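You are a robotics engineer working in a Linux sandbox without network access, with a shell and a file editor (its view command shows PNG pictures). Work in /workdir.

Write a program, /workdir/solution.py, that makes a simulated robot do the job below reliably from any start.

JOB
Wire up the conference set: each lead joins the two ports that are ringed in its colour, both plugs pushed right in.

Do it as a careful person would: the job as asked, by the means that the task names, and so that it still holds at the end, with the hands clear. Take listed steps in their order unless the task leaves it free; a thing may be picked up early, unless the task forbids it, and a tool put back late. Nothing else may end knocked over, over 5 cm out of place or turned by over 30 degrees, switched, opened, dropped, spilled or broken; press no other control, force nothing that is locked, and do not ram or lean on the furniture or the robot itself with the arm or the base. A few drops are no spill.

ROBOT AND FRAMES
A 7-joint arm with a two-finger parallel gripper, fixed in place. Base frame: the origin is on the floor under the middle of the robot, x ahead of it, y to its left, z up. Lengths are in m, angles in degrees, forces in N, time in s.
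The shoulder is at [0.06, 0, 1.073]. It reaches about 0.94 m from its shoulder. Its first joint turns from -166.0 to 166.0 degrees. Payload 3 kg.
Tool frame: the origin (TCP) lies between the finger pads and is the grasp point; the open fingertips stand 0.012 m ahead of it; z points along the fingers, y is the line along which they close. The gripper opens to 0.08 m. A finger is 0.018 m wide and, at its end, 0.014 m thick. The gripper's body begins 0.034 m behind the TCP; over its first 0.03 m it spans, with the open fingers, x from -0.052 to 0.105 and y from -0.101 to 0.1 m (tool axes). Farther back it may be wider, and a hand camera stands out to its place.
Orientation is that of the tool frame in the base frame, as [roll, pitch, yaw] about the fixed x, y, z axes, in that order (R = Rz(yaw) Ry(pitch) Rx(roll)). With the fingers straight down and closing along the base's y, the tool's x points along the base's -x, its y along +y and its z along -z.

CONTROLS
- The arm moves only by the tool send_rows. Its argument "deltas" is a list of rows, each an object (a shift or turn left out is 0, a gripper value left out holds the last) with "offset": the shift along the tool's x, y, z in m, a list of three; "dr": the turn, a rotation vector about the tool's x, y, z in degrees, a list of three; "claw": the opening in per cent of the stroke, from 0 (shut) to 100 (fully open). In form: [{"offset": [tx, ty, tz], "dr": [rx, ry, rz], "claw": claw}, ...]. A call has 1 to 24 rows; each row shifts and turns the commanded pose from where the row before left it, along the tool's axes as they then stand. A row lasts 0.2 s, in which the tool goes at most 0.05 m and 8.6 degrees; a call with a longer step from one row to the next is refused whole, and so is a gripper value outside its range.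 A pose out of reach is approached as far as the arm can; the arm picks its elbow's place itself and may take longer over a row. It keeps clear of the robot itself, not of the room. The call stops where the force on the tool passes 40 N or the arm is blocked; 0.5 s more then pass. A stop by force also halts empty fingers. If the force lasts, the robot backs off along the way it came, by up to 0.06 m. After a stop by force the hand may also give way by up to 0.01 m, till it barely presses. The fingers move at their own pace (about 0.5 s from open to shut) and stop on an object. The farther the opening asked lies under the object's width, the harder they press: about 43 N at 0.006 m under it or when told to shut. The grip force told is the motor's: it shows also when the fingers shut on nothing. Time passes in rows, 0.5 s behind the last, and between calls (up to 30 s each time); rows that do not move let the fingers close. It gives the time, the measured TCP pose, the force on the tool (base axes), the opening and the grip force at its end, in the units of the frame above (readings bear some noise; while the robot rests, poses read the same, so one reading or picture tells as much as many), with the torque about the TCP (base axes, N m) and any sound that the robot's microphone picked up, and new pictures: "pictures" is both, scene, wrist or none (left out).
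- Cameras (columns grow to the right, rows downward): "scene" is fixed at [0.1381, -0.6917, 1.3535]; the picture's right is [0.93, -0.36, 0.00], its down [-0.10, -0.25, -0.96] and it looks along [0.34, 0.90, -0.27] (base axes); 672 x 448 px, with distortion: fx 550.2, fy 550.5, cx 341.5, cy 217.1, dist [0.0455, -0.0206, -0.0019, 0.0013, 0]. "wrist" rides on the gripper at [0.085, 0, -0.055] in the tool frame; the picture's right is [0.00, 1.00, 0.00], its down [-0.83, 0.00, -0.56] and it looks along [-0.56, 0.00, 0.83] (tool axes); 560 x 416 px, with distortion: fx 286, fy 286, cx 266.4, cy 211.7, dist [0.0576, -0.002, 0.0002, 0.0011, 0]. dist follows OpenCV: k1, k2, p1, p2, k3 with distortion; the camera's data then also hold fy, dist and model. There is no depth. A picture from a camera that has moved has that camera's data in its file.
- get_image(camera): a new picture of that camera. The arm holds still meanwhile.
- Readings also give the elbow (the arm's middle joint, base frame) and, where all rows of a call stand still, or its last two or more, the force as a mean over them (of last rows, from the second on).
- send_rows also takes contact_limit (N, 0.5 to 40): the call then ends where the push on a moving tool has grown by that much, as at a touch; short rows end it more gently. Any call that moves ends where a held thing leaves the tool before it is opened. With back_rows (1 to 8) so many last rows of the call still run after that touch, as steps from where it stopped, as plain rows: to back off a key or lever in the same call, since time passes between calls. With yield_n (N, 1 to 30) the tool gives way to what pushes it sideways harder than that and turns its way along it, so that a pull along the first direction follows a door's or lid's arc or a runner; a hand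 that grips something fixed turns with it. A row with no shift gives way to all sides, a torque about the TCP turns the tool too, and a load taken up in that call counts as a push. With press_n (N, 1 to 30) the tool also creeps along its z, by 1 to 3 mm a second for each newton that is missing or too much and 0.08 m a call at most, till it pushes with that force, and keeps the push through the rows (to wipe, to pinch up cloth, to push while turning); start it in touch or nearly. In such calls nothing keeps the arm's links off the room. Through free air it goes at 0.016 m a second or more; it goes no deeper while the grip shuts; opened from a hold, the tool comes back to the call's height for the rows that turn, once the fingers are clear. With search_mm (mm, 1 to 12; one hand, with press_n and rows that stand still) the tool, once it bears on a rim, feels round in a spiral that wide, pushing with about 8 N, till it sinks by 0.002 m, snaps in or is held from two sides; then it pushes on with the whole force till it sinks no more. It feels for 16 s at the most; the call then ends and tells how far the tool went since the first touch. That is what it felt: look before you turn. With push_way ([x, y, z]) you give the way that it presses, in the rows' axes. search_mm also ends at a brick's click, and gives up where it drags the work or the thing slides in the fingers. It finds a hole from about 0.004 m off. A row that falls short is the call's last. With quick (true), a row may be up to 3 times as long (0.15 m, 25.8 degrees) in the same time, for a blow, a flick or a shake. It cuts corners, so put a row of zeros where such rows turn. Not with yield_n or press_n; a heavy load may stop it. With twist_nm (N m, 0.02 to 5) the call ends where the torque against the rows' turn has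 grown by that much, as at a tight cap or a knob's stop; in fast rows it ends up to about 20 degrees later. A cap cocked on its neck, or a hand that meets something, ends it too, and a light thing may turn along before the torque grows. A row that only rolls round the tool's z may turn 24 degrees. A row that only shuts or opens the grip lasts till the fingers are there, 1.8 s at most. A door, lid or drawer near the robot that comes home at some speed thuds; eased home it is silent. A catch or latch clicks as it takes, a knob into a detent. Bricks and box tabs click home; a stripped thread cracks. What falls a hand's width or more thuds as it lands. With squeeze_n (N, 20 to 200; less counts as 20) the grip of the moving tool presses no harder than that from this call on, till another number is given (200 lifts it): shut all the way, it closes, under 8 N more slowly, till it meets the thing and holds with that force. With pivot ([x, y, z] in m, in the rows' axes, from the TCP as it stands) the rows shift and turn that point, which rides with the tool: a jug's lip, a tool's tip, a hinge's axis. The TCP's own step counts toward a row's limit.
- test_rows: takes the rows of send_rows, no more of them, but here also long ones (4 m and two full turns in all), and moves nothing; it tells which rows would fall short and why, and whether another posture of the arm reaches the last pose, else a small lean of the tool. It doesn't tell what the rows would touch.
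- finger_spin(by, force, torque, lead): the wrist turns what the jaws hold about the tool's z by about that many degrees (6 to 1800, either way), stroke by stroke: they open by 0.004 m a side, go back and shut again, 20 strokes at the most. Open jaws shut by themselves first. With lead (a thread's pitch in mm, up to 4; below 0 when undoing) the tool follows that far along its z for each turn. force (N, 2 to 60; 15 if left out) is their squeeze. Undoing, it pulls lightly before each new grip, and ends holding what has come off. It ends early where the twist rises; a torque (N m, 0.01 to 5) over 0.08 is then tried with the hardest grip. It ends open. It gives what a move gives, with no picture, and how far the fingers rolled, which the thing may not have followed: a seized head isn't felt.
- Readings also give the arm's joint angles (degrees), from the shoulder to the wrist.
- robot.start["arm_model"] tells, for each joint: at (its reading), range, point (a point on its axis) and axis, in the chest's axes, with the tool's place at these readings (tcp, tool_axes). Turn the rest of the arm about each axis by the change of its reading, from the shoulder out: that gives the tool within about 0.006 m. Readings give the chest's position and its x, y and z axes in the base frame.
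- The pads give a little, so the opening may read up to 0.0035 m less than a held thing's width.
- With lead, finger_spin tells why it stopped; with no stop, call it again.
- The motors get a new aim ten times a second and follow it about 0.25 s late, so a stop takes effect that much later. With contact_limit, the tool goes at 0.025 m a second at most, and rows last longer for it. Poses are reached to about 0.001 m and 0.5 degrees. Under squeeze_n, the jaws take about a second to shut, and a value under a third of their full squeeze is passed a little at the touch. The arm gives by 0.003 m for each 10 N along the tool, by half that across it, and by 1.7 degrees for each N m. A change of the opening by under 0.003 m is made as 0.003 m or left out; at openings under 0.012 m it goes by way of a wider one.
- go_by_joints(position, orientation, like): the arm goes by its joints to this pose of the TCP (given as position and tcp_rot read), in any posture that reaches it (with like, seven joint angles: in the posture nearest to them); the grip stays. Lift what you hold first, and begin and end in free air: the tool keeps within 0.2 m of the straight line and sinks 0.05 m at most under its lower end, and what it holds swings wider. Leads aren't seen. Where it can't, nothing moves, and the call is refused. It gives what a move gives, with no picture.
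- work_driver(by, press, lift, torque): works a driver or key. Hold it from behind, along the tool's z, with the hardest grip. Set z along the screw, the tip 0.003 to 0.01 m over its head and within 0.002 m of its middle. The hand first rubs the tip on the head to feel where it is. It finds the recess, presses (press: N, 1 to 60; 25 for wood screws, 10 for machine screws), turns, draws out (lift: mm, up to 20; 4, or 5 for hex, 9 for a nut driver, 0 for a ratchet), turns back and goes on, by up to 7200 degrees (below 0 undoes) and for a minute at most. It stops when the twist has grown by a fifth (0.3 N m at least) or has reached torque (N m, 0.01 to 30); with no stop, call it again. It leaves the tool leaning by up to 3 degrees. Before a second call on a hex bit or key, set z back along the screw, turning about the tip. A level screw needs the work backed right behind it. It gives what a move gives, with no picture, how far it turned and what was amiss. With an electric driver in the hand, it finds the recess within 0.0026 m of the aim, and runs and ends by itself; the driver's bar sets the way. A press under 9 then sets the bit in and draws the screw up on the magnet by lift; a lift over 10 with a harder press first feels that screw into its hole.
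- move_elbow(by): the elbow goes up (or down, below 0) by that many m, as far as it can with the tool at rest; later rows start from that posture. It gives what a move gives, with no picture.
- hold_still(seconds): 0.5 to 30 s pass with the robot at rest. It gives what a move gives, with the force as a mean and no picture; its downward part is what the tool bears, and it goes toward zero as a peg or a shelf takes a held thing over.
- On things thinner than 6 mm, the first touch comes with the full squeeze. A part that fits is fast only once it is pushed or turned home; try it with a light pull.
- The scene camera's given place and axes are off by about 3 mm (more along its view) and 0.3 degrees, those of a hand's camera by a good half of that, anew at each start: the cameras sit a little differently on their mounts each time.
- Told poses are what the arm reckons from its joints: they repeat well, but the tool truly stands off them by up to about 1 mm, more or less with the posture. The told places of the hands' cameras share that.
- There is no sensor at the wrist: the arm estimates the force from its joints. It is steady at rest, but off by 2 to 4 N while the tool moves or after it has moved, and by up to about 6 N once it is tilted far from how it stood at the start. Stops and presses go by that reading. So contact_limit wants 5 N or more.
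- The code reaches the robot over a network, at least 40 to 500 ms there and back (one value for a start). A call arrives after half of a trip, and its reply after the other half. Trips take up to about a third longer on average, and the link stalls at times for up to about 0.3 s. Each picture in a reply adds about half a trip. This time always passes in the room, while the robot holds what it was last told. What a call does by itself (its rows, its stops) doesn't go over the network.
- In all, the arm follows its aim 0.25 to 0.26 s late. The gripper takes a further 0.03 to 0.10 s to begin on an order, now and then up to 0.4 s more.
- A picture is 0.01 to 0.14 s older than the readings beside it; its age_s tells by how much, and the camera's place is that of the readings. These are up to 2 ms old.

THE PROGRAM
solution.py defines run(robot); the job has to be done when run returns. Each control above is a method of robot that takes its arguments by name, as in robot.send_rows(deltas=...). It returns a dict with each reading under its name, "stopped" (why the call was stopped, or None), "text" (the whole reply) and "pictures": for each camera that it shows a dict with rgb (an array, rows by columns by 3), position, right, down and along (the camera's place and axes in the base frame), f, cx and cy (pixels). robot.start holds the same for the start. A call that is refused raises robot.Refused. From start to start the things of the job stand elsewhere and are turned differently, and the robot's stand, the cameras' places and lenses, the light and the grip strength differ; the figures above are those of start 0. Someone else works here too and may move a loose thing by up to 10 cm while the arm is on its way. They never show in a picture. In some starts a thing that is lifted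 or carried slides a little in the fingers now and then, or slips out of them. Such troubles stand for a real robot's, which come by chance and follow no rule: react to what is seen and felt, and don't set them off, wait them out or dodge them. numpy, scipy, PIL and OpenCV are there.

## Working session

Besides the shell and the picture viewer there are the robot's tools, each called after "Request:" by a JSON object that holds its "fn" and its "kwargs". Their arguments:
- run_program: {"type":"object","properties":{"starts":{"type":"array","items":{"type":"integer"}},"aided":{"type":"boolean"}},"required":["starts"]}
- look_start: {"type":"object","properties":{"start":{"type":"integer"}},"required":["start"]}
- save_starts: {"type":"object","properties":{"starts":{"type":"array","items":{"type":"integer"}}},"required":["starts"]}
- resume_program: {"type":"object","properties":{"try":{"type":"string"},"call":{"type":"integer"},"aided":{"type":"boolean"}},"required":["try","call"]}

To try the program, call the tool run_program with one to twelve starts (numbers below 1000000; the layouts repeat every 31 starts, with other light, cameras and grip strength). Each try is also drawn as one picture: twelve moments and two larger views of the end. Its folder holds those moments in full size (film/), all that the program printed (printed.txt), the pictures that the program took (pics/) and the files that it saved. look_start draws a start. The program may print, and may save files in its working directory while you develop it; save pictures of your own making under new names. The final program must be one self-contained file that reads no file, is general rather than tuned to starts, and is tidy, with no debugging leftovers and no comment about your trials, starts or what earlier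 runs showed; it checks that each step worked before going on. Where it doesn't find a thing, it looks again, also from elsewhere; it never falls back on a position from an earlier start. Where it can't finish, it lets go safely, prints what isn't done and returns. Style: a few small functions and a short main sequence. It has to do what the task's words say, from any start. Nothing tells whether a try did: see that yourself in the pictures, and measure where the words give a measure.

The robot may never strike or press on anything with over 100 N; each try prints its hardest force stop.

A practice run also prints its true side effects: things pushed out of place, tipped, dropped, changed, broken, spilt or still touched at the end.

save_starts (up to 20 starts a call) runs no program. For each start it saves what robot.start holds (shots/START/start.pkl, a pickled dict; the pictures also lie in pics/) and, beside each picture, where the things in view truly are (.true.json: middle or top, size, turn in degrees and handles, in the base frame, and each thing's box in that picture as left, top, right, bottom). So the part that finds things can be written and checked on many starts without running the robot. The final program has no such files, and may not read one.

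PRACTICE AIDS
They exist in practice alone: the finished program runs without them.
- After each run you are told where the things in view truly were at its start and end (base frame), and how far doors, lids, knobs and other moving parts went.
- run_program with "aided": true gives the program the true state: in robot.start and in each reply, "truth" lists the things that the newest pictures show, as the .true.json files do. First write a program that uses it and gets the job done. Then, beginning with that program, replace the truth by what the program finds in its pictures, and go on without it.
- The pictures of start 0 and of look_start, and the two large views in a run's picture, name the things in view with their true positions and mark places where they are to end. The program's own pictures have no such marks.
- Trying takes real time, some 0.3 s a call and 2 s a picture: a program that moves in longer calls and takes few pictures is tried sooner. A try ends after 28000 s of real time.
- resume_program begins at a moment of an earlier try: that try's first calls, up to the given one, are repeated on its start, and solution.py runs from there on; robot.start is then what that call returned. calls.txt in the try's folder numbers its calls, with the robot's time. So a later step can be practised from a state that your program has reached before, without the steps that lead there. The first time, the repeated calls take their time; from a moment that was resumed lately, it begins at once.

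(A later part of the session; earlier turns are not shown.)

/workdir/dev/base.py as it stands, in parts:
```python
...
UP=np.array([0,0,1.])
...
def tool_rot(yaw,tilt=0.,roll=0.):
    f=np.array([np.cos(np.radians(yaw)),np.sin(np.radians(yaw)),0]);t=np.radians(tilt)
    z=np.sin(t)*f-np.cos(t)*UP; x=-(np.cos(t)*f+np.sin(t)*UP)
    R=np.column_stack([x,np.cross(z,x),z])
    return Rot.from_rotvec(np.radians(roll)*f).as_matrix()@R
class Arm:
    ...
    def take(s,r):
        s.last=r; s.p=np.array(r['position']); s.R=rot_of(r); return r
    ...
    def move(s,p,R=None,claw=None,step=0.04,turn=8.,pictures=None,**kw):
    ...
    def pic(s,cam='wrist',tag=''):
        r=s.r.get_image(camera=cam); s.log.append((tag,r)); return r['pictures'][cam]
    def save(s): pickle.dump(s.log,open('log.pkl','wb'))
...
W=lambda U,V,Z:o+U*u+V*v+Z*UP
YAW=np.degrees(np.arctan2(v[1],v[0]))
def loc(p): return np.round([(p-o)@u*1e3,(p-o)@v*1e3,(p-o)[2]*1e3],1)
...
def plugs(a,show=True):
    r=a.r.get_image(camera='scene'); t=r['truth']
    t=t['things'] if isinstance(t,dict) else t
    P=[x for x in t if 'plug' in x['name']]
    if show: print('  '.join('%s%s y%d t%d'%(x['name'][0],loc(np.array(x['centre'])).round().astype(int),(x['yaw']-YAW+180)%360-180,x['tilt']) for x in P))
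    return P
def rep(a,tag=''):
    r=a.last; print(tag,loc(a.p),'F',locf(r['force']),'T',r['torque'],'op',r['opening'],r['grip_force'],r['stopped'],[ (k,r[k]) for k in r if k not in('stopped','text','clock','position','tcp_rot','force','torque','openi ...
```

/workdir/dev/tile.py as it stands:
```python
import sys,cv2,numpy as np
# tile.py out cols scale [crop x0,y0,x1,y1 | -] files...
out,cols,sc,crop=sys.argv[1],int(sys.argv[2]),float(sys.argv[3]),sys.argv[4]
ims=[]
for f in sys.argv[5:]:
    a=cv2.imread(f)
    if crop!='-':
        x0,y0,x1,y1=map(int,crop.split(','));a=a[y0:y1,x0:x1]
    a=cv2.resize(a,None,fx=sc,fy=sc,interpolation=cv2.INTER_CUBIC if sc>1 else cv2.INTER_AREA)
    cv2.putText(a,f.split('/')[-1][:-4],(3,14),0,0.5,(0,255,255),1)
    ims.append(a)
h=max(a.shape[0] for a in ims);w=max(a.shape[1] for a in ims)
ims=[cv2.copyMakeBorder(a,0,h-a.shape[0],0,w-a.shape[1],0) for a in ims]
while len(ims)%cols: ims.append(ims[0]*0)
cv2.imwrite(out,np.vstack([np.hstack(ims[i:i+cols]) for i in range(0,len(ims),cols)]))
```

Request:
{"fn": "run_program", "kwargs": {"starts": [0], "aided": true}}

```text
start 0: the program ran to its end; ended at 50 s after 57 calls; force stops 0; side effects: none; picture: runs/005_start0/film.png
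truly, at the start (base frame, m): green lead middle [0.264, 0.426, 0.928]; green plug middle [0.113, 0.594, 0.932], turned 42.0 degrees; green plug middle [0.414, 0.259, 0.932], turned -138.0 degrees; blue lead middle [0.607, 0.025, 0.929]; blue plug middle [0.471, 0.174, 0.932], turned 42.0 degrees; blue plug middle [0.744, -0.125, 0.932], turned -138.0 degrees; red lead middle [0.289, 0.453, 0.929]; red plug middle [0.161, 0.593, 0.932], turned 43.0 degrees; red plug middle [0.418, 0.313, 0.932], turned -137.0 degrees; yellow lead middle [0.648, 0.094, 0.928]; yellow plug middle [0.493, 0.259, 0.932], turned 27.0 degrees; yellow plug middle [0.804, -0.076, 0.932], turned -147.0 degrees; purple lead middle [0.585, 0.178, 0.929]; purple plug middle [0.43, 0.386, 0.932], turned 42.0 degrees; purple plug middle [0.74, -0.026, 0.932], turned -129.0 degrees; white cupboard right key middle [0.471, 0.099, 0.856], turned to 0.0 degrees (shut 0.0, open 90.0)
truly, at the end (base frame, m): green lead middle [0.3, 0.405, 0.94]; green plug middle [0.142, 0.557, 0.932], turned 37.0 degrees; green plug middle [0.486, 0.366, 0.974], turned -48.0 degrees; blue lead middle [0.607, 0.025, 0.929]; blue plug middle [0.471, 0.174, 0.932], turned 42.0 degrees; blue plug middle [0.744, -0.125, 0.932], turned -138.0 degrees; red lead middle [0.289, 0.453, 0.929]; red plug middle [0.161, 0.593, 0.932], turned 43.0 degrees; red plug middle [0.418, 0.313, 0.932], turned -137.0 degrees; yellow lead middle [0.648, 0.094, 0.928]; yellow plug middle [0.493, 0.259, 0.932], turned 27.0 degrees; yellow plug middle [0.804, -0.076, 0.932], turned -147.0 degrees; purple lead middle [0.585, 0.178, 0.929]; purple plug middle [0.43, 0.386, 0.932], turned 42.0 degrees; purple plug middle [0.74, -0.026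, 0.932], turned -129.0 degrees; white cupboard right key middle [0.471, 0.099, 0.856], turned to 0.0 degrees (shut 0.0, open 90.0)
truly, parts that move: white cupboard right key turns from 0 (shut) to 90 (open) degrees: 0 at the start, 0 to 0 on the way, 0 at the end
 -2. ] T [0.09, -0.12, 0.03] op 0.0121 43.2 None []
1 [-191.1  162.3   57. ] F [ 1.2 -1.1 -2.4] T [0.19, -0.21, 0.05] op 0.0121 43.0 None []
2 [-191.3  164.4   57.3] F [ 1.4 -1.  -1.9] T [0.3, -0.24, 0.04] op 0.0121 43.3 None []
3 [-191.7  165.9   57.7] F [ 0.4 -2.1 -0.8] T [0.42, -0.16, 0.06] op 0.0121 42.9 None []
4 [-191.5  167.1   57.7] F [ 1.4 -4.6 -0.6] T [0.37, -0.07, 0.04] op 0.0121 43.1 None []
5 [-191.9  169.    57.4] F [ 1.6 -4.6  0.3] T [0.34, -0.06, 0.12] op 0.0121 43.0 None []
6 [-191.9  170.8   57.6] F [ 1.6 -5.6  1.7] T [0.43, -0.15, 0.13] op 0.0121 43.3 None []
7 [-191.6  172.    57.6] F [ 0.6 -9.8  1.6] T [0.3, -0.15, 0.19] op 0.0121 42.9 None []
8 [-191.7  172.7   57.5] F [  0.5 -12.4   2.8] T [0.34, -0.21, 0.19] op 0.0121 43.3 None []
9 [-191.6  175.5   57.6] F [ -0.6 -12.    2.9] T [0.16, -0.25, 0.19] op 0.0121 43.0 None []
10 [-191.9  176.5   57.5] F [ -0.3 -12.6   2.7] T [0.15, -0.33, 0.18] op 0.0121 43.3 None [('heard', 'snap')]
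11 [-191.9  177.    57.5] F [ -0.1 -17.1   4. ] T [0.13, -0.33, 0.18] op 0.0121 43.0 None []
12 [-191.9  177.    57.5] F [  0.1 -25.3   5.6] T [0.17, -0.41, 0.14] op 0.0121 43.1 None []
clock: 44.4
position: [0.478, 0.361, 0.9835]
tcp_rot: [179.9, 19.9, -138.6]
force: [-18.9, -16.8, 5.6]
torque: [0.17, -0.41, 0.14]
opening: 0.0121
grip_force: 43.1
joint angles: [5.6, 1.4, 35.1, 138.5, -1.0, 20.5, -0.1]
elbow: [0.1299, 0.054, 1.387]
joints allow a turn about the tool's z of: [110.0, -210.0]
chest position: [-0.0008, -0.0006, 1.0729]
chest axes: [[1.0, 0.0, 0.0007], [0.0, 1.0, 0.0006], [-0.0007, -0.0006, 1.0]]
g[-561   54    6] y-4 t90  g[-190  186   48] y-90 t90  b[-56  48   6] y0 t90  b[349  56   6] y-179 t90  r[-576   92    6] y1 t90  r[-196  100    6] y-178 t90  y[-106  121    6] y-14 t90  y[352 133   6] y171 t90  p[-242  158    6] y0 t90  p[272 118   6] y-170 t90
open [-191.9  177.    57.5] F [ 0.6 -0.4 -1.4] T [0.09, -0.28, 0.17] op 0.0281 0.1 None [('mean force', [-0.11, -0.81, -1.45])]
g[-561   54    6] y-4 t90  g[-190  186   48] y-89 t90  b[-56  48   6] y0 t90  b[349  56   6] y-179 t90  r[-576   92    6] y1 t90  r[-196  100    6] y-178 t90  y[-106  121    6] y-14 t90  y[352 133   6] y171 t90  p[-242  158    6] y0 t90  p[272 118   6] y-170 t90
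g[-561   54    6] y-4 t90  g[-190  186   48] y-89 t90  b[-56  48   6] y0 t90  b[349  56   6] y-179 t90  r[-576   92    6] y1 t90  r[-196  100    6] y-178 t90  y[-106  121    6] y-14 t90  y[352 133   6] y171 t90  p[-242  158    6] y0 t90  p[272 118   6] y-170 t90
```

```bash
cd /workdir; P=runs/005_start0/pics; head -12 runs/005_start0/printed.txt | cut -c1-200; ls $P/*.png | xargs -n1 basename | tr '\n' ' '; python3 dev/tile.py viz/a.png 3 1.0 - $(ls $P/*wrist.png | sed -n '10,13p;15,19p') $(ls $P/*scene.png | tail -4 | sed -n '1,2p;4p')
```

```text
g[-608   57    6] y0 t90  g[-158   62    6] y-179 t90  b[-56  48   6] y0 t90  b[349  56   6] y-179 t90  r[-576   92    6] y1 t90  r[-196  100    6] y-178 t90  y[-106  121    6] y-14 t90  y[352 133   6
down [-168.1   60.9   16.4] F [-0.8  0.3  0.4] T [-0.09, -0.2, 0.15] op 0.032 0.0 None []
closed [-167.7   60.8   16. ] F [-0.6 -0.   0.5] T [-0.09, -0.21, 0.11] op 0.0121 43.2 None [('mean force', [-0.36, 0.5, 0.52])]
[-0.03117649  0.000363    0.02152397]
up [-168.2   60.3   61. ] F [-0.3  1.  -1.2] T [-0.11, 0.01, 0.04] op 0.0121 43.3 None []
g[-158   60   51] y-179 t90  b[-56  48   6] y0 t90  b[349  56   6] y-179 t90  r[-576   92    6] y1 t90  r[-196  100    6] y-178 t90  y[-106  121    6] y-14 t90  y[352 133   6] y171 t90  p[272 118   6]
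pre [-190.5  124.1   55.8] F [ 1.3 -0.2 -0.8] T [0.3, -0.01, 0.07] op 0.0121 43.2 None []
g[-570   55    6] y-7 t90  g[-189  133   46] y-90 t90  b[-56  48   6] y0 t90  b[349  56   6] y-179 t90  r[-576   92    6] y1 t90  r[-196  100    6] y-178 t90  y[-106  121    6] y-14 t90  y[352 133   6
pre [-191.4  157.9   57. ] F [ 0.6  0.4 -2.1] T [0.08, -0.1, -0.05] op 0.0121 42.7 None []
g[-564   54    6] y-6 t90  g[-191  167   47] y-90 t90  b[-56  48   6] y0 t90  b[349  56   6] y-179 t90  r[-576   92    6] y1 t90  r[-196  100    6] y-178 t90  y[-106  121    6] y-14 t90  y[352 133   6
0 [-191.6  160.1   56.7] F [ 0.5 -0.4 -2. ] T [0.09, -0.12, 0.03] op 0.0121 43.2 None []
1 [-191.1  162.3   57. ] F [ 1.2 -1.1 -2.4] T [0.19, -0.21, 0.05] op 0.0121 43.0 None []
000_scene.png 000_wrist.png 002_wrist.png 004_wrist.png 007_wrist.png 009_wrist.png 011_wrist.png 014_wrist.png 016_wrist.png 019_wrist.png 022_wrist.png 023_scene.png 026_wrist.png 028_wrist.png 031_wrist.png 032_scene.png 034_wrist.png 035_scene.png 037_wrist.png 038_scene.png 053_wrist.png 054_scene.png 056_wrist.png 058_wrist.png 059_scene.png 061_wrist.png 062_scene.png 
```

View /workdir/viz/a.png

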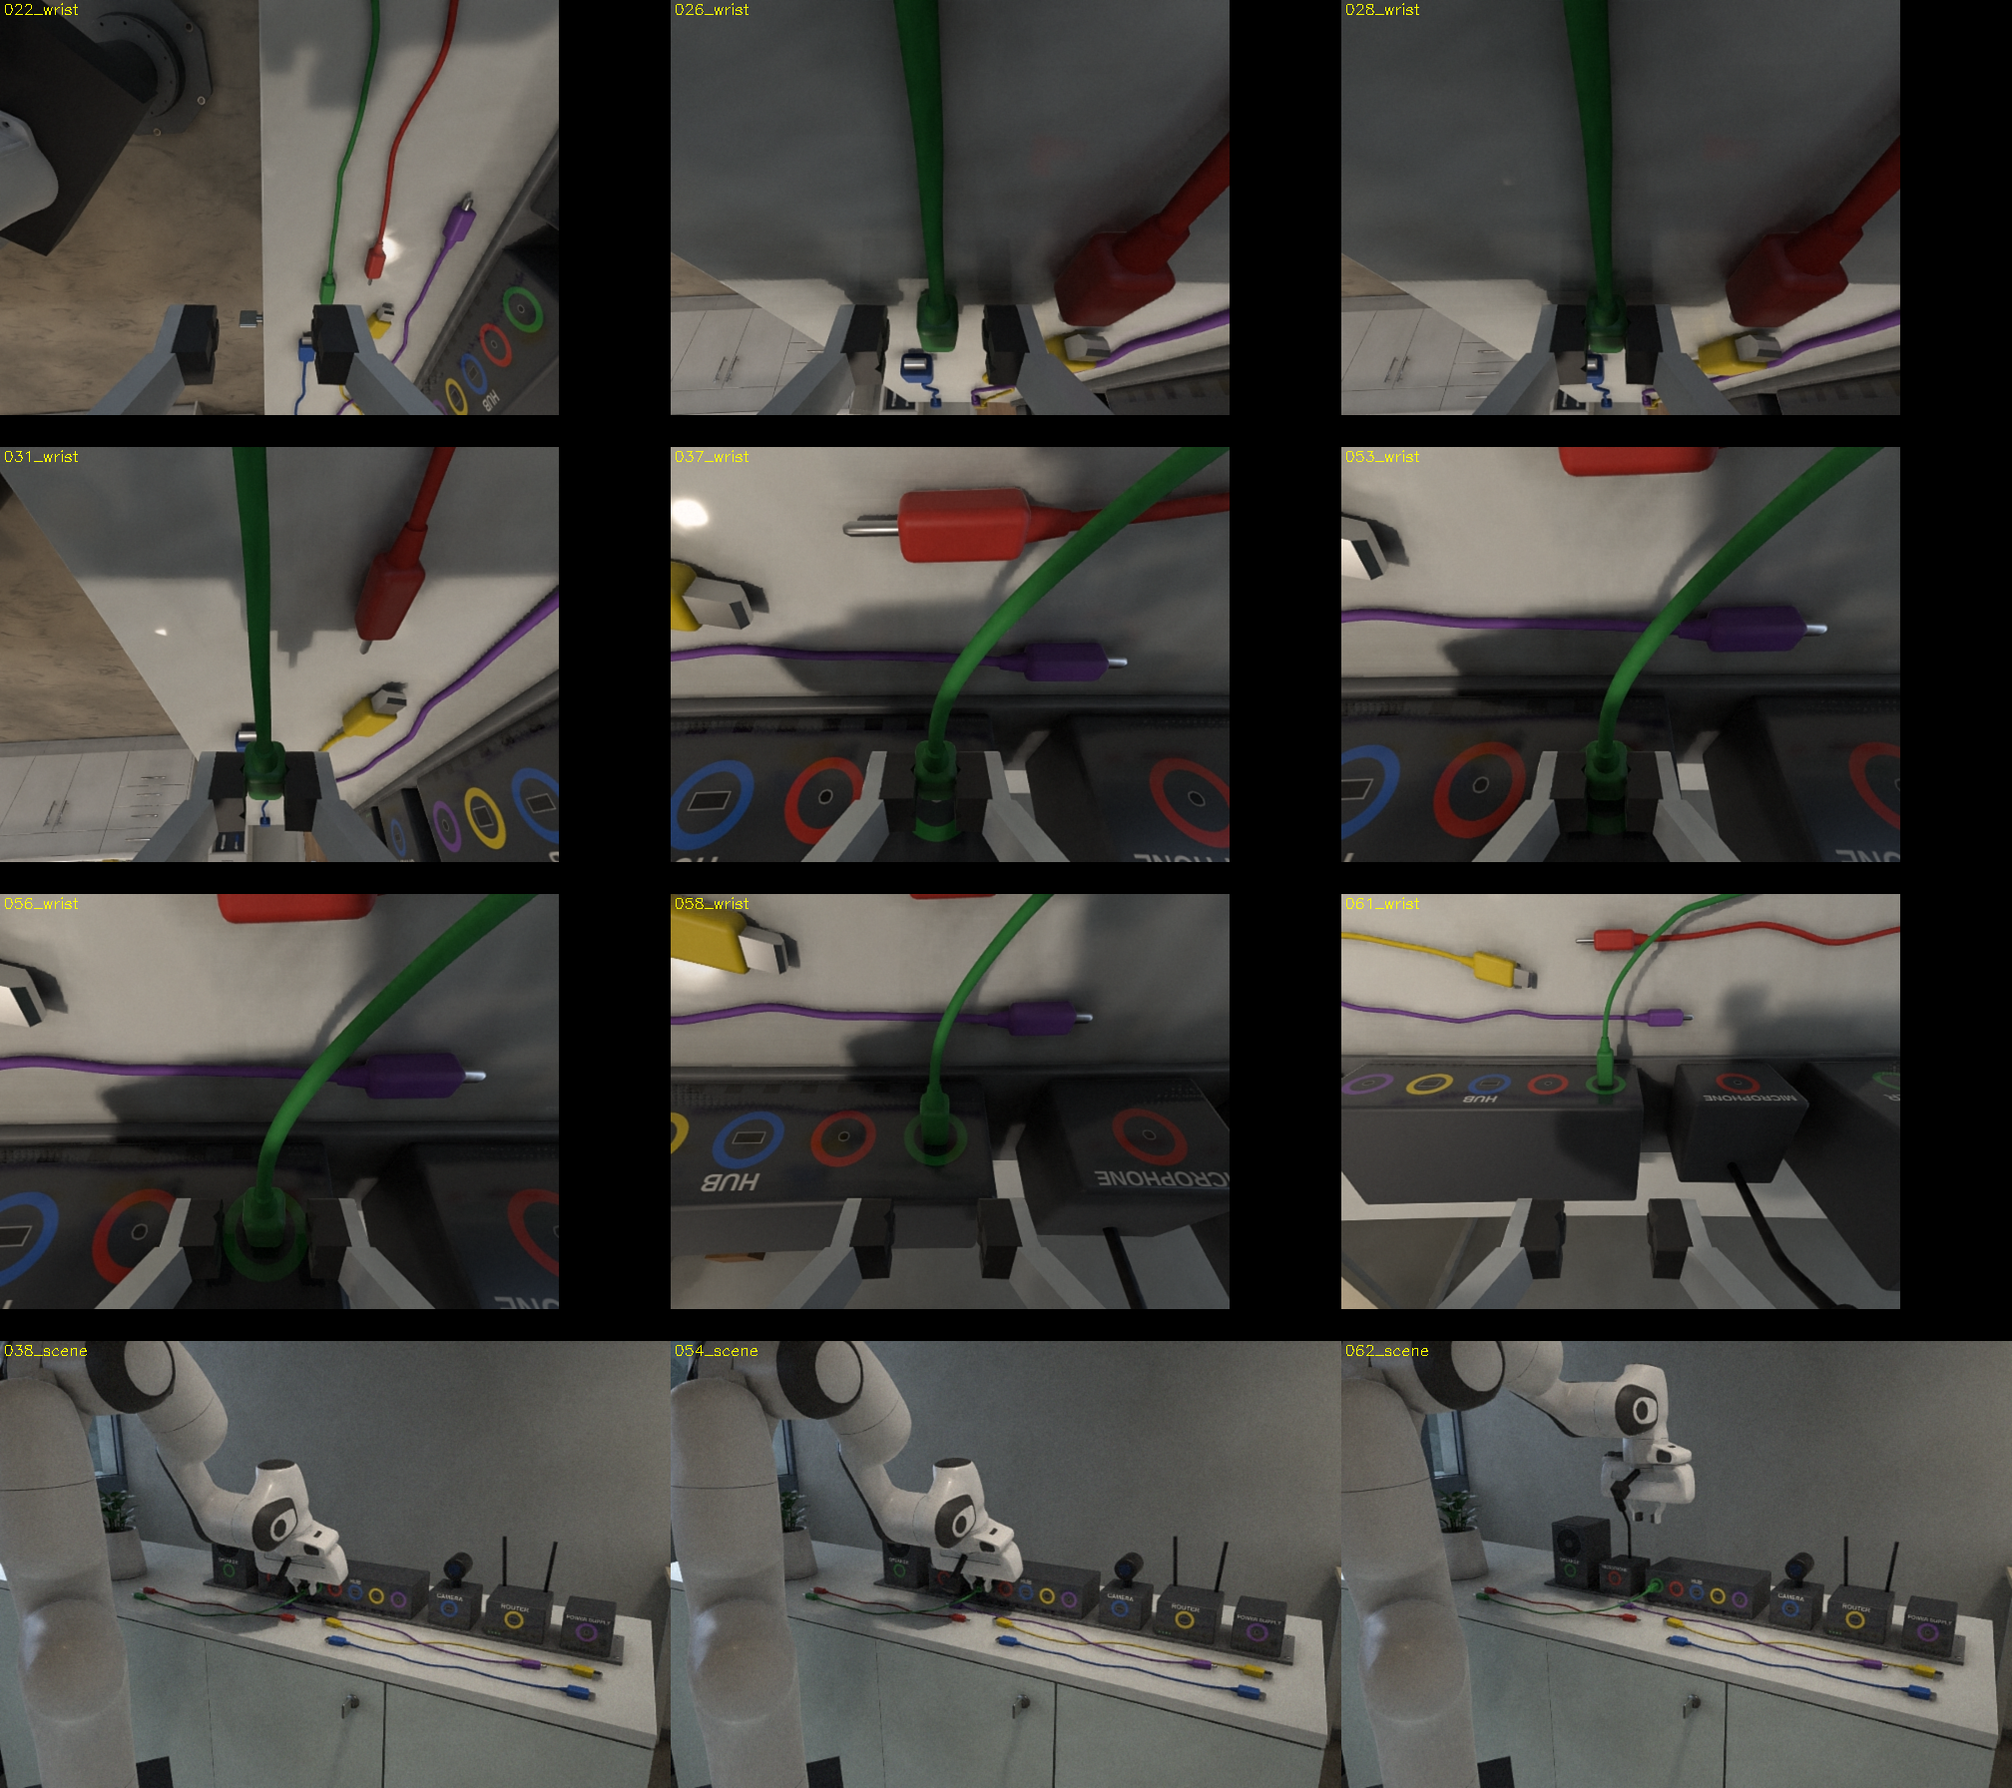

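```bash
cd /workdir; cat > dev/e4.py <<'E'
def dirv(yaw): return np.array([np.cos(np.radians(yaw)),np.sin(np.radians(yaw)),0])
def look(a,U):
    a.move(W(U,0.16,0.2),tool_rot(YAW,0)); a.pic(); return plugs(a)
def pressdrag(a,c,yaw0,dy,dv,th=0,depth=0.002):
    R=tool_rot(YAW+yaw0,th); e=np.array([0.009,0,0.012]) if th else np.array([0,0,0.012])
    top=c+0.0065*UP
    a.move(top+0.04*UP-R@e,R,claw=0);a.move(top+0.003*UP-R@e,R,step=0.01);rep(a,'above')
    a.move(top-depth*UP-R@e,R,step=0.002);rep(a,'pressed');a.pic()
    R2=tool_rot(YAW+yaw0+dy,th)
    p=a.p.copy()
    a.move(p+R@e-R2@e-dv*v-0.001*UP,R2,step=0.008,turn=5);rep(a,'dragged');plugs(a)
    a.move(a.p+0.04*UP,step=0.02)
def run(robot):
    a=Arm(robot)
    look(a,-0.2)
    pressdrag(a,W(-0.244,0.158,0.0065),0,-45,0.06,th=18)
    look(a,-0.2)
    pressdrag(a,W(-0.105,0.121,0.0065),-14,-50,0.03)
    look(a,-0.1)
    look(a,0.3)
    pressdrag(a,W(0.351,0.133,0.0065),-8,60,0.05)
    look(a,0.3)
    a.save()
E
cat dev/base.py dev/e4.py > solution.py
```

```text
(no output)
```

Request:
{"fn": "run_program", "kwargs": {"starts": [0], "aided": true}}

```text
start 0: the program ran to its end; ended at 39 s after 36 calls; force stops 0; side effects: none; picture: runs/006_start0/film.png
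truly, at the start (base frame, m): green lead middle [0.264, 0.426, 0.928]; green plug middle [0.113, 0.594, 0.932], turned 42.0 degrees; green plug middle [0.414, 0.259, 0.932], turned -138.0 degrees; blue lead middle [0.607, 0.025, 0.929]; blue plug middle [0.471, 0.174, 0.932], turned 42.0 degrees; blue plug middle [0.744, -0.125, 0.932], turned -138.0 degrees; red lead middle [0.289, 0.453, 0.929]; red plug middle [0.161, 0.593, 0.932], turned 43.0 degrees; red plug middle [0.418, 0.313, 0.932], turned -137.0 degrees; yellow lead middle [0.648, 0.094, 0.928]; yellow plug middle [0.493, 0.259, 0.932], turned 27.0 degrees; yellow plug middle [0.804, -0.076, 0.932], turned -147.0 degrees; purple lead middle [0.585, 0.178, 0.929]; purple plug middle [0.43, 0.386, 0.932], turned 42.0 degrees; purple plug middle [0.74, -0.026, 0.932], turned -129.0 degrees; white cupboard right key middle [0.471, 0.099, 0.856], turned to 0.0 degrees (shut 0.0, open 90.0)
truly, at the end (base frame, m): green lead middle [0.264, 0.426, 0.928]; green plug middle [0.414, 0.259, 0.932], turned -138.0 degrees; blue lead middle [0.607, 0.025, 0.929]; blue plug middle [0.471, 0.174, 0.932], turned 42.0 degrees; blue plug middle [0.744, -0.125, 0.932], turned -138.0 degrees; red lead middle [0.289, 0.453, 0.929]; red plug middle [0.418, 0.313, 0.932], turned -137.0 degrees; yellow lead middle [0.628, 0.076, 0.928]; yellow plug middle [0.472, 0.248, 0.932], turned 35.0 degrees; yellow plug middle [0.775, -0.104, 0.932], turned -139.0 degrees; purple lead middle [0.577, 0.173, 0.929]; purple plug middle [0.424, 0.383, 0.932], turned 47.0 degrees; purple plug middle [0.715, -0.048, 0.932], turned -148.0 degrees; white cupboard right key middle [0.471, 0.099, 0.856], turned to 0.0 degrees (shut 0.0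, open 90.0)
truly, parts that move: white cupboard right key turns from 0 (shut) to 90 (open) degrees: 0 at the start, 0 to 0 on the way, 0 at the end
 6] y-170 t90
above [-243.9  162.5   30.1] F [ 0.5 -0.5 -0.5] T [0.23, -0.13, 0.12] op 0.0 20.9 None []
pressed [-243.8  162.4   28.1] F [1.  0.6 2.8] T [0.23, -0.06, 0.12] op 0.0 20.6 None []
dragged [-240.1  101.5   23.2] F [-0.8  0.6 -1.5] T [0.0, 0.11, -0.01] op 0.0 21.7 None []
g[-608   57    6] y0 t90  g[-158   62    6] y-179 t90  b[-56  48   6] y0 t90  b[349  56   6] y-179 t90  r[-576   92    6] y1 t90  r[-196  100    6] y-178 t90  y[-106  121    6] y-14 t90  y[352 133   6] y171 t90  p[-244  151    6] y5 t90  p[272 118   6] y-170 t90
g[-608   57    6] y0 t90  g[-158   62    6] y-179 t90  b[-56  48   6] y0 t90  b[349  56   6] y-179 t90  r[-576   92    6] y1 t90  r[-196  100    6] y-178 t90  y[-106  121    6] y-14 t90  y[352 133   6] y171 t90  p[-244  151    6] y5 t90  p[272 118   6] y-170 t90
above [-105.3  120.6   27.6] F [0.7 1.  0.1] T [-0.05, 0.18, 0.12] op 0.0 20.4 None []
pressed [-104.5  121.7   25.8] F [ 0.7 -1.   4.7] T [-0.12, -0.04, 0.0] op 0.0 21.2 None []
dragged [-104.    93.1   25.8] F [0.4 4.6 7.1] T [-0.03, 0.36, -0.05] op 0.0 21.0 None []
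g[-608   57    6] y0 t90  g[-158   62    6] y-179 t90  b[-56  48   6] y0 t90  b[349  56   6] y-179 t90  r[-576   92    6] y1 t90  r[-196  100    6] y-178 t90  y[-104  100    7] y-29 t90  y[351 132   6] y172 t90  p[-244  151    6] y5 t90  p[272 118   6] y-170 t90
g[-608   57    6] y0 t90  g[-158   62    6] y-179 t90  b[-56  48   6] y0 t90  b[349  56   6] y-179 t90  r[-576   92    6] y1 t90  r[-196  100    6] y-178 t90  y[-109   99    6] y-10 t90  y[351 132   6] y172 t90  p[-244  151    6] y5 t90  p[272 118   6] y-170 t90
g[-158   62    6] y-179 t90  b[-56  48   6] y0 t90  b[349  56   6] y-179 t90  r[-196  100    6] y-178 t90  y[-109   99    6] y-10 t90  y[351 132   6] y172 t90  p[-244  151    6] y5 t90  p[272 118   6] y-170 t90
above [350.9 132.5  27. ] F [-1.6  0.  -1.2] T [-0.01, 0.03, 0.08] op 0.0 21.5 None []
pressed [350.9 132.7  26. ] F [-2.  -0.3  2.2] T [-0.11, -0.02, 0.11] op 0.0 21.0 None []
dragged [350.6  84.2  26. ] F [-1.   2.3  5.5] T [0.14, 0.1, -0.06] op 0.0 21.1 None []
g[-158   62    6] y-179 t90  b[-56  48   6] y0 t90  b[349  56   6] y-179 t90  r[-196  100    6] y-178 t90  y[-110   98    6] y-7 t90  y[352  92   6] y-175 t90  p[-244  151    6] y5 t90  p[272  85   6] y170 t90
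g[-158   62    6] y-179 t90  b[-56  48   6] y0 t90  b[349  56   6] y-179 t90  r[-196  100    6] y-178 t90  y[-111   98    6] y-6 t90  y[353  93   6] y179 t90  p[-244  151    6] y5 t90  p[272  85   6] y170 t90
```

```bash
cd /workdir; D=$(ls -d runs/* | tail -1); P=$D/pics; cat $D/printed.txt | sed 's/ t90//g; s/  */ /g' | head -12; python3 dev/tile.py viz/a.png 4 0.8 - $(ls $P/*wrist.png | tail -n +2)
```

```text
g[-608 57 6] y0 g[-158 62 6] y-179 b[-56 48 6] y0 b[349 56 6] y-179 r[-576 92 6] y1 r[-196 100 6] y-178 y[-106 121 6] y-14 y[352 133 6] y171 p[-242 158 6] y0 p[272 118 6] y-170
above [-243.9 162.5 30.1] F [ 0.5 -0.5 -0.5] T [0.23, -0.13, 0.12] op 0.0 20.9 None []
pressed [-243.8 162.4 28.1] F [1. 0.6 2.8] T [0.23, -0.06, 0.12] op 0.0 20.6 None []
dragged [-240.1 101.5 23.2] F [-0.8 0.6 -1.5] T [0.0, 0.11, -0.01] op 0.0 21.7 None []
g[-608 57 6] y0 g[-158 62 6] y-179 b[-56 48 6] y0 b[349 56 6] y-179 r[-576 92 6] y1 r[-196 100 6] y-178 y[-106 121 6] y-14 y[352 133 6] y171 p[-244 151 6] y5 p[272 118 6] y-170
g[-608 57 6] y0 g[-158 62 6] y-179 b[-56 48 6] y0 b[349 56 6] y-179 r[-576 92 6] y1 r[-196 100 6] y-178 y[-106 121 6] y-14 y[352 133 6] y171 p[-244 151 6] y5 p[272 118 6] y-170
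above [-105.3 120.6 27.6] F [0.7 1. 0.1] T [-0.05, 0.18, 0.12] op 0.0 20.4 None []
pressed [-104.5 121.7 25.8] F [ 0.7 -1. 4.7] T [-0.12, -0.04, 0.0] op 0.0 21.2 None []
dragged [-104. 93.1 25.8] F [0.4 4.6 7.1] T [-0.03, 0.36, -0.05] op 0.0 21.0 None []
g[-608 57 6] y0 g[-158 62 6] y-179 b[-56 48 6] y0 b[349 56 6] y-179 r[-576 92 6] y1 r[-196 100 6] y-178 y[-104 100 7] y-29 y[351 132 6] y172 p[-244 151 6] y5 p[272 118 6] y-170
g[-608 57 6] y0 g[-158 62 6] y-179 b[-56 48 6] y0 b[349 56 6] y-179 r[-576 92 6] y1 r[-196 100 6] y-178 y[-109 99 6] y-10 y[351 132 6] y172 p[-244 151 6] y5 p[272 118 6] y-170
g[-158 62 6] y-179 b[-56 48 6] y0 b[349 56 6] y-179 r[-196 100 6] y-178 y[-109 99 6] y-10 y[351 132 6] y172 p[-244 151 6] y5 p[272 118 6] y-170
```

View /workdir/viz/a.png

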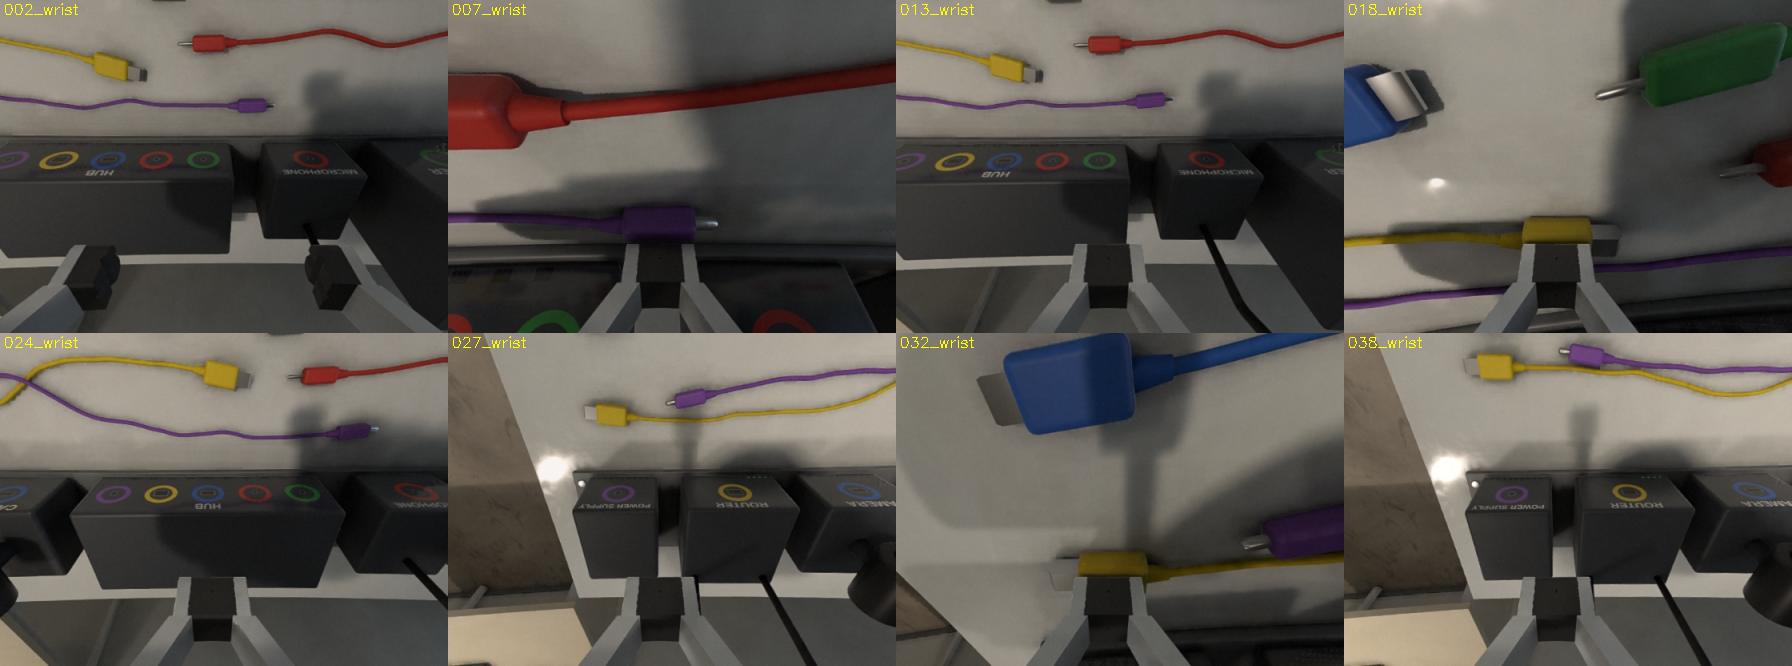

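```bash
cd /workdir; cat >> dev/base.py <<'E'
def dirv(yaw): return np.array([np.cos(np.radians(yaw)),np.sin(np.radians(yaw)),0])
TIP=dict(g=.014,r=.014,b=.009,y=.013,p=.010);WID=dict(g=.013,r=.013,b=.019,y=.019,p=.013)
PORT=dict(gL=-424.5,rL=-299.5,gR=-190.5,rR=-142.5,bL=-94.5,yL=-46.5,pL=1.5,bR=105.5,yR=225.5,pR=345.5)
def getplug(a,n):
    P=[x for x in plugs(a,False) if x['name'][0]==n[0]]
    assert len(P)==2,n
    x=P['LR'.index(n[1])];yw=(x['yaw']+90-YAW+180)%360-180
    d=dirv(YAW+yw);c=np.array(x['centre'])+d*(0.005-TIP[n[0]]/2)
    print(n,loc(c),yw,x['tilt']);return c,yw
def turn_to(a,p,yw,th,**k):
    cur=(np.degrees(np.arctan2(a.R[0,1],-a.R[1,1]))-YAW)%360-180
    if abs(yw-cur)>120: a.move((a.p+p)/2,tool_rot(YAW+(yw+cur)/2,th),**k)
    return a.move(p,tool_rot(YAW+yw,th),**k)
def settle(a,p,R,n=3):
    for i in range(n):
        if np.linalg.norm(a.p-p)<0.0004: break
        a.move(p,R);print('   settle',a.err[0])
def hook(a,n,dto,back=0.012,h=0.005,th=20):
    c,yw=getplug(a,n);d=dirv(YAW+yw)
    R=tool_rot(YAW,th);e=R@np.array([0.009,0,0.012])
    p=c-back*d+(WID[n[0]]/2+0.006)*v;p[2]=o[2]+h
    turn_to(a,p-e+0.08*UP-0.02*v,0,th,claw=0);a.move(p-e+0.02*UP,step=0.02);a.move(p-e,step=0.01);rep(a,'hook down')
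    a.move(p-e+((0.2-dto)-(c-o)@v-0.006)*v,step=0.01);rep(a,'hooked')
    a.move(a.p+0.1*UP+0.005*v);plugs(a)
def grasp(a,n,th=10,g=0.018,h=0.0045):
    c,yw=getplug(a,n);d=dirv(YAW+yw);R=tool_rot(YAW+yw,th)
    e=R@np.array([0.009,0,0.012]);z=h-e[2]
    tcp=c+(0.015-g-(z-0.0065)*np.tan(np.radians(th)))*d;tcp[2]=o[2]+z
    turn_to(a,tcp+0.08*UP,yw,th,claw=(WID[n[0]]+0.012)/0.0008)
    a.move(tcp+0.015*UP,R,step=0.02);a.move(tcp,R,step=0.01);settle(a,tcp,R);rep(a,'down')
    a.take(a.r.send_rows(deltas=[{'claw':0}]));rep(a,'closed')
    tip=a.R.T@(c+(0.015+TIP[n[0]])*d-a.p)
    a.move(a.p+0.05*UP,R,step=0.015);return tip,th
def insert(a,n,tip,th,off=(0,0),search=True,F=25):
    R=tool_rot(YAW,th);port=W(PORT[n]/1e3+off[0]/1e3,0.1995,0.048+off[1]/1e3)
    a.move(port-0.04*v-R@tip+0.01*UP,R,step=0.015,turn=5);a.pic()
    p=port-0.003*v-R@tip;a.move(p,R,step=0.01);settle(a,p,R);rep(a,'pre');getplug2(a,n)
    a.take(a.r.send_rows(deltas=[{}]*3,press_n=F,search_mm=5,push_way=(R.T@v).tolist()));rep(a,'search');print('  depth',loc(a.p+a.R@tip),a.last['clock']);getplug2(a,n)
    a.take(a.r.send_rows(deltas=[{'claw':(WID[n[0]]+0.012)/0.0008}]))
    a.move(a.p+0.08*UP-0.02*v,R);getplug2(a,n)
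def getplug2(a,n):
    print('   ',['%s y%d t%d'%(loc(np.array(x['centre'])).round(),(x['yaw']+90-YAW+180)%360-180,x['tilt']) for x in plugs(a,False) if x['name'][0]==n[0]])
def look(a,U):
    turn_to(a,W(U,0.16,0.22),0,-5); a.pic(); return plugs(a)
E
cat > dev/e5.py <<'E'
def run(robot):
    a=Arm(robot)
    hook(a,'pR',0.115);look(a,0.2)
    tip,th=grasp(a,'pR');insert(a,'pR',tip,th,(2,-2));look(a,0.2);look(a,-0.1)
    hook(a,'pL',0.115);look(a,-0.1)
    tip,th=grasp(a,'bL');insert(a,'bL',tip,th,(-2,2));look(a,-0.1);look(a,0.2)
    a.save()
E
cat dev/base.py dev/e5.py > solution.py
```

```text
(no output)
```

Request:
{"fn": "run_program", "kwargs": {"starts": [0], "aided": true}}

```text
start 0: the program ran to its end; ended at 79 s after 68 calls; force stops 0; side effects: none; picture: runs/007_start0/film.png
truly, at the start (base frame, m): green lead middle [0.264, 0.426, 0.928]; green plug middle [0.113, 0.594, 0.932], turned 42.0 degrees; green plug middle [0.414, 0.259, 0.932], turned -138.0 degrees; blue lead middle [0.607, 0.025, 0.929]; blue plug middle [0.471, 0.174, 0.932], turned 42.0 degrees; blue plug middle [0.744, -0.125, 0.932], turned -138.0 degrees; red lead middle [0.289, 0.453, 0.929]; red plug middle [0.161, 0.593, 0.932], turned 43.0 degrees; red plug middle [0.418, 0.313, 0.932], turned -137.0 degrees; yellow lead middle [0.648, 0.094, 0.928]; yellow plug middle [0.493, 0.259, 0.932], turned 27.0 degrees; yellow plug middle [0.804, -0.076, 0.932], turned -147.0 degrees; purple lead middle [0.585, 0.178, 0.929]; purple plug middle [0.43, 0.386, 0.932], turned 42.0 degrees; purple plug middle [0.74, -0.026, 0.932], turned -129.0 degrees; white cupboard right key middle [0.471, 0.099, 0.856], turned to 0.0 degrees (shut 0.0, open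 90.0)
truly, at the end (base frame, m): green lead middle [0.264, 0.426, 0.928]; green plug middle [0.414, 0.259, 0.932], turned -138.0 degrees; blue lead middle [0.553, 0.12, 0.943]; blue plug middle [0.546, 0.291, 0.975], turned -48.0 degrees; blue plug middle [0.664, -0.042, 0.932], turned -136.0 degrees; red lead middle [0.289, 0.453, 0.929]; red plug middle [0.161, 0.593, 0.932], turned 43.0 degrees; red plug middle [0.418, 0.313, 0.932], turned -137.0 degrees; yellow lead middle [0.642, 0.082, 0.928]; yellow plug middle [0.451, 0.214, 0.932], turned 50.0 degrees; yellow plug middle [0.806, -0.079, 0.932], turned -149.0 degrees; purple lead middle [0.642, 0.05, 0.938]; purple plug middle [0.457, 0.231, 0.932], turned 52.0 degrees; purple plug middle [0.839, -0.037, 0.974], turned -48.0 degrees; white cupboard right key middle [0.471, 0.099, 0.856], turned to 0.0 degrees (shut 0.0, open 90.0)
truly, parts that move: white cupboard right key turns from 0 (shut) to 90 (open) degrees: 0 at the start, 0 to 0 on the way, 0 at the end
55  48   6] y0 t90  b[350  57   6] y176 t90  r[-576   92    6] y1 t90  r[-196  100    6] y-178 t90  y[-98 116   6] y-17 t90  y[355 132   6] y169 t90  p[-109  137    6] y-12 t90  p[345 185  49] y-89 t89
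pL [-108.6  136.9    6. ] 77.6405236548544 90
hook down [-96.6 151.7  19.1] F [ 0.9  0.8 -0.6] T [0.2, -0.08, 0.17] op 0.0 33.7 None []
hooked [-97.4  92.6  19.4] F [ 0.4  0.8 -1.9] T [0.2, -0.09, 0.12] op 0.0 33.6 None []
g[-608   57    6] y0 t90  g[-158   62    6] y-179 t90  b[-55  48   6] y0 t90  b[350  57   6] y176 t90  r[-576   92    6] y1 t90  r[-196  100    6] y-178 t90  y[-98  61   6] y12 t90  y[355 132   6] y169 t90  p[-108   75    6] y10 t90  p[345 185  48] y-89 t89
g[-608   57    6] y0 t90  g[-158   62    6] y-179 t90  b[-55  48   6] y0 t90  b[350  57   6] y176 t90  r[-576   92    6] y1 t90  r[-196  100    6] y-178 t90  y[-98  61   6] y12 t90  y[355 132   6] y169 t90  p[-108   75    6] y10 t90  p[345 185  48] y-89 t89
bL [-55.3  48.2   6. ] 90.6405236548544 90
down [-50.1  48.4  17.9] F [-0.6  0.7  1.1] T [0.09, 0.04, 0.1] op 0.031 0.1 None []
closed [-50.1  48.4  18.1] F [-0.6  0.7  0.3] T [0.14, 0.05, 0.05] op 0.018 42.6 None [('mean force', [0.15, 0.93, 0.38])]
   settle [ 0.18 -0.58  0.26]
   settle [-0.92  0.12  0.26]
   settle [ 0.58  0.22 -0.64]
pre [-96.3 167.8  61.2] F [ 1.   0.8 -0.9] T [0.08, 0.07, 0.05] op 0.018 43.4 None []
    ['[-95. 173.  49.] y0 t90', '[235.  50.   6.] y-86 t90']
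search [-95.1 178.   62. ] F [-0.5  0.7 -1.9] T [-0.08, -0.13, -0.02] op 0.018 43.1 stopped in row 3: it sank and bears again, or is held from two sides; the commanded pose is now the measured one [('mean force', [-8.05, -7.07, -1.0]), ('the tool went since the first touch', [0.0053, 0.0035, 0.001]), ('stopped in row 3', 'it sank and bears again, or is held from two sides; the commanded pose is now the measured one')]
  depth [-95.4 206.4  48.3] 72.7
    ['[-94. 182.  50.] y0 t85', '[234.  51.   6.] y-87 t90']
    ['[-94. 182.  49.] y0 t87', '[234.  50.   6.] y-87 t90']
g[-608   57    6] y0 t90  g[-158   62    6] y-179 t90  b[-94 182  49] y-89 t87  b[234  50   6] y-177 t90  r[-576   92    6] y1 t90  r[-196  100    6] y-178 t90  y[-99  60   6] y8 t90  y[355 132   6] y169 t90  p[-108   75    6] y10 t90  p[345 185  48] y-89 t89
g[-158   62    6] y-179 t90  b[-94 182  49] y-89 t87  b[234  50   6] y-177 t90  r[-576   92    6] y1 t90  r[-196  100    6] y-178 t90  y[-99  60   6] y8 t90  y[355 132   6] y169 t90  p[-108   75    6] y10 t90  p[345 185  48] y-89 t89
```

```bash
cd /workdir; D=$(ls -d runs/* | tail -1); P=$D/pics; cat $D/printed.txt | sed 's/ t90//g; s/  */ /g; s/T \[[^]]*\]//' | head -48; python3 dev/tile.py viz/a.png 4 0.8 - $(ls $P/*wrist.png | tail -n +2)
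```

```text
pR [271.7 117.9 6. ] -80.35947634514557 90
hook down [260.5 132.6 20.3] F [ 1.1 -0.4 0.6]  op 0.0 33.4 None []
hooked [259.7 93.3 18.8] F [ 0.4 -0. 0.2]  op 0.0 33.6 None []
g[-608 57 6] y0 g[-158 62 6] y-179 b[-56 48 6] y0 b[349 56 6] y-179 r[-576 92 6] y1 r[-196 100 6] y-178 y[-106 121 6] y-14 y[352 133 6] y171 p[-242 158 6] y0 p[274 76 6] y171
g[-608 57 6] y0 g[-158 62 6] y-179 b[-56 48 6] y0 b[349 56 6] y-179 r[-576 92 6] y1 r[-196 100 6] y-178 y[-106 121 6] y-14 y[352 133 6] y171 p[-242 158 6] y0 p[274 76 6] y171
pR [273.6 76.2 6. ] -98.35947634514557 90
 settle [0.23 0.1 0.12]
down [268.7 77.2 18. ] F [-0.3 -0.8 3.1]  op 0.025 0.4 None []
closed [269.1 76.5 18.2] F [-0.6 -0.2 2.8]  op 0.0121 43.0 None [('mean force', [-0.48, 0.13, 2.84])]
 settle [-0.33 -1.33 -0.45]
 settle [0.27 0.17 0.15]
pre [348.2 167.3 58.3] F [ 0.5 -0. -0.2]  op 0.0121 42.8 None []
 ['[-109. 137. 6.] y77', '[349. 170. 47.] y0']
search [344.6 182.4 60.1] F [-2.4 -5.5 1.1]  op 0.0121 42.8 stopped in row 3: it sank and bears again, or is held from two sides; the commanded pose is now the measured one [('mean force', [-7.72, -4.39, 0.26]), ('the tool went since the first touch', [0.0045, 0.0093, 0.0022]), ('heard', 'snap'), ('stopped in row 3', 'it sank and bears again, or is held from two sides; the commanded pose is now the measured one')]
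 depth [343.5 211.6 47. ] 32.5
 ['[-109. 137. 6.] y77', '[345. 185. 49.] y0 t89']
 ['[-109. 137. 6.] y77', '[345. 185. 49.] y0 t89']
g[-608 57 6] y0 g[-158 62 6] y-179 b[-55 48 6] y0 b[350 57 6] y176 r[-576 92 6] y1 r[-196 100 6] y-178 y[-98 116 6] y-17 y[355 132 6] y169 p[-109 137 6] y-12 p[345 185 49] y-89 t89
g[-608 57 6] y0 g[-158 62 6] y-179 b[-55 48 6] y0 b[350 57 6] y176 r[-576 92 6] y1 r[-196 100 6] y-178 y[-98 116 6] y-17 y[355 132 6] y169 p[-109 137 6] y-12 p[345 185 49] y-89 t89
pL [-108.6 136.9 6. ] 77.6405236548544 90
hook down [-96.6 151.7 19.1] F [ 0.9 0.8 -0.6]  op 0.0 33.7 None []
hooked [-97.4 92.6 19.4] F [ 0.4 0.8 -1.9]  op 0.0 33.6 None []
g[-608 57 6] y0 g[-158 62 6] y-179 b[-55 48 6] y0 b[350 57 6] y176 r[-576 92 6] y1 r[-196 100 6] y-178 y[-98 61 6] y12 y[355 132 6] y169 p[-108 75 6] y10 p[345 185 48] y-89 t89
g[-608 57 6] y0 g[-158 62 6] y-179 b[-55 48 6] y0 b[350 57 6] y176 r[-576 92 6] y1 r[-196 100 6] y-178 y[-98 61 6] y12 y[355 132 6] y169 p[-108 75 6] y10 p[345 185 48] y-89 t89
bL [-55.3 48.2 6. ] 90.6405236548544 90
down [-50.1 48.4 17.9] F [-0.6 0.7 1.1]  op 0.031 0.1 None []
closed [-50.1 48.4 18.1] F [-0.6 0.7 0.3]  op 0.018 42.6 None [('mean force', [0.15, 0.93, 0.38])]
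 settle [ 0.18 -0.58 0.26]
 settle [-0.92 0.12 0.26]
 settle [ 0.58 0.22 -0.64]
pre [-96.3 167.8 61.2] F [ 1. 0.8 -0.9]  op 0.018 43.4 None []
 ['[-95. 173. 49.] y0', '[235. 50. 6.] y-86']
search [-95.1 178. 62. ] F [-0.5 0.7 -1.9]  op 0.018 43.1 stopped in row 3: it sank and bears again, or is held from two sides; the commanded pose is now the measured one [('mean force', [-8.05, -7.07, -1.0]), ('the tool went since the first touch', [0.0053, 0.0035, 0.001]), ('stopped in row 3', 'it sank and bears again, or is held from two sides; the commanded pose is now the measured one')]
 depth [-95.4 206.4 48.3] 72.7
 ['[-94. 182. 50.] y0 t85', '[234. 51. 6.] y-87']
 ['[-94. 182. 49.] y0 t87', '[234. 50. 6.] y-87']
g[-608 57 6] y0 g[-158 62 6] y-179 b[-94 182 49] y-89 t87 b[234 50 6] y-177 r[-576 92 6] y1 r[-196 100 6] y-178 y[-99 60 6] y8 y[355 132 6] y169 p[-108 75 6] y10 p[345 185 48] y-89 t89
g[-158 62 6] y-179 b[-94 182 49] y-89 t87 b[234 50 6] y-177 r[-576 92 6] y1 r[-196 100 6] y-178 y[-99 60 6] y8 y[355 132 6] y169 p[-108 75 6] y10 p[345 185 48] y-89 t89
```

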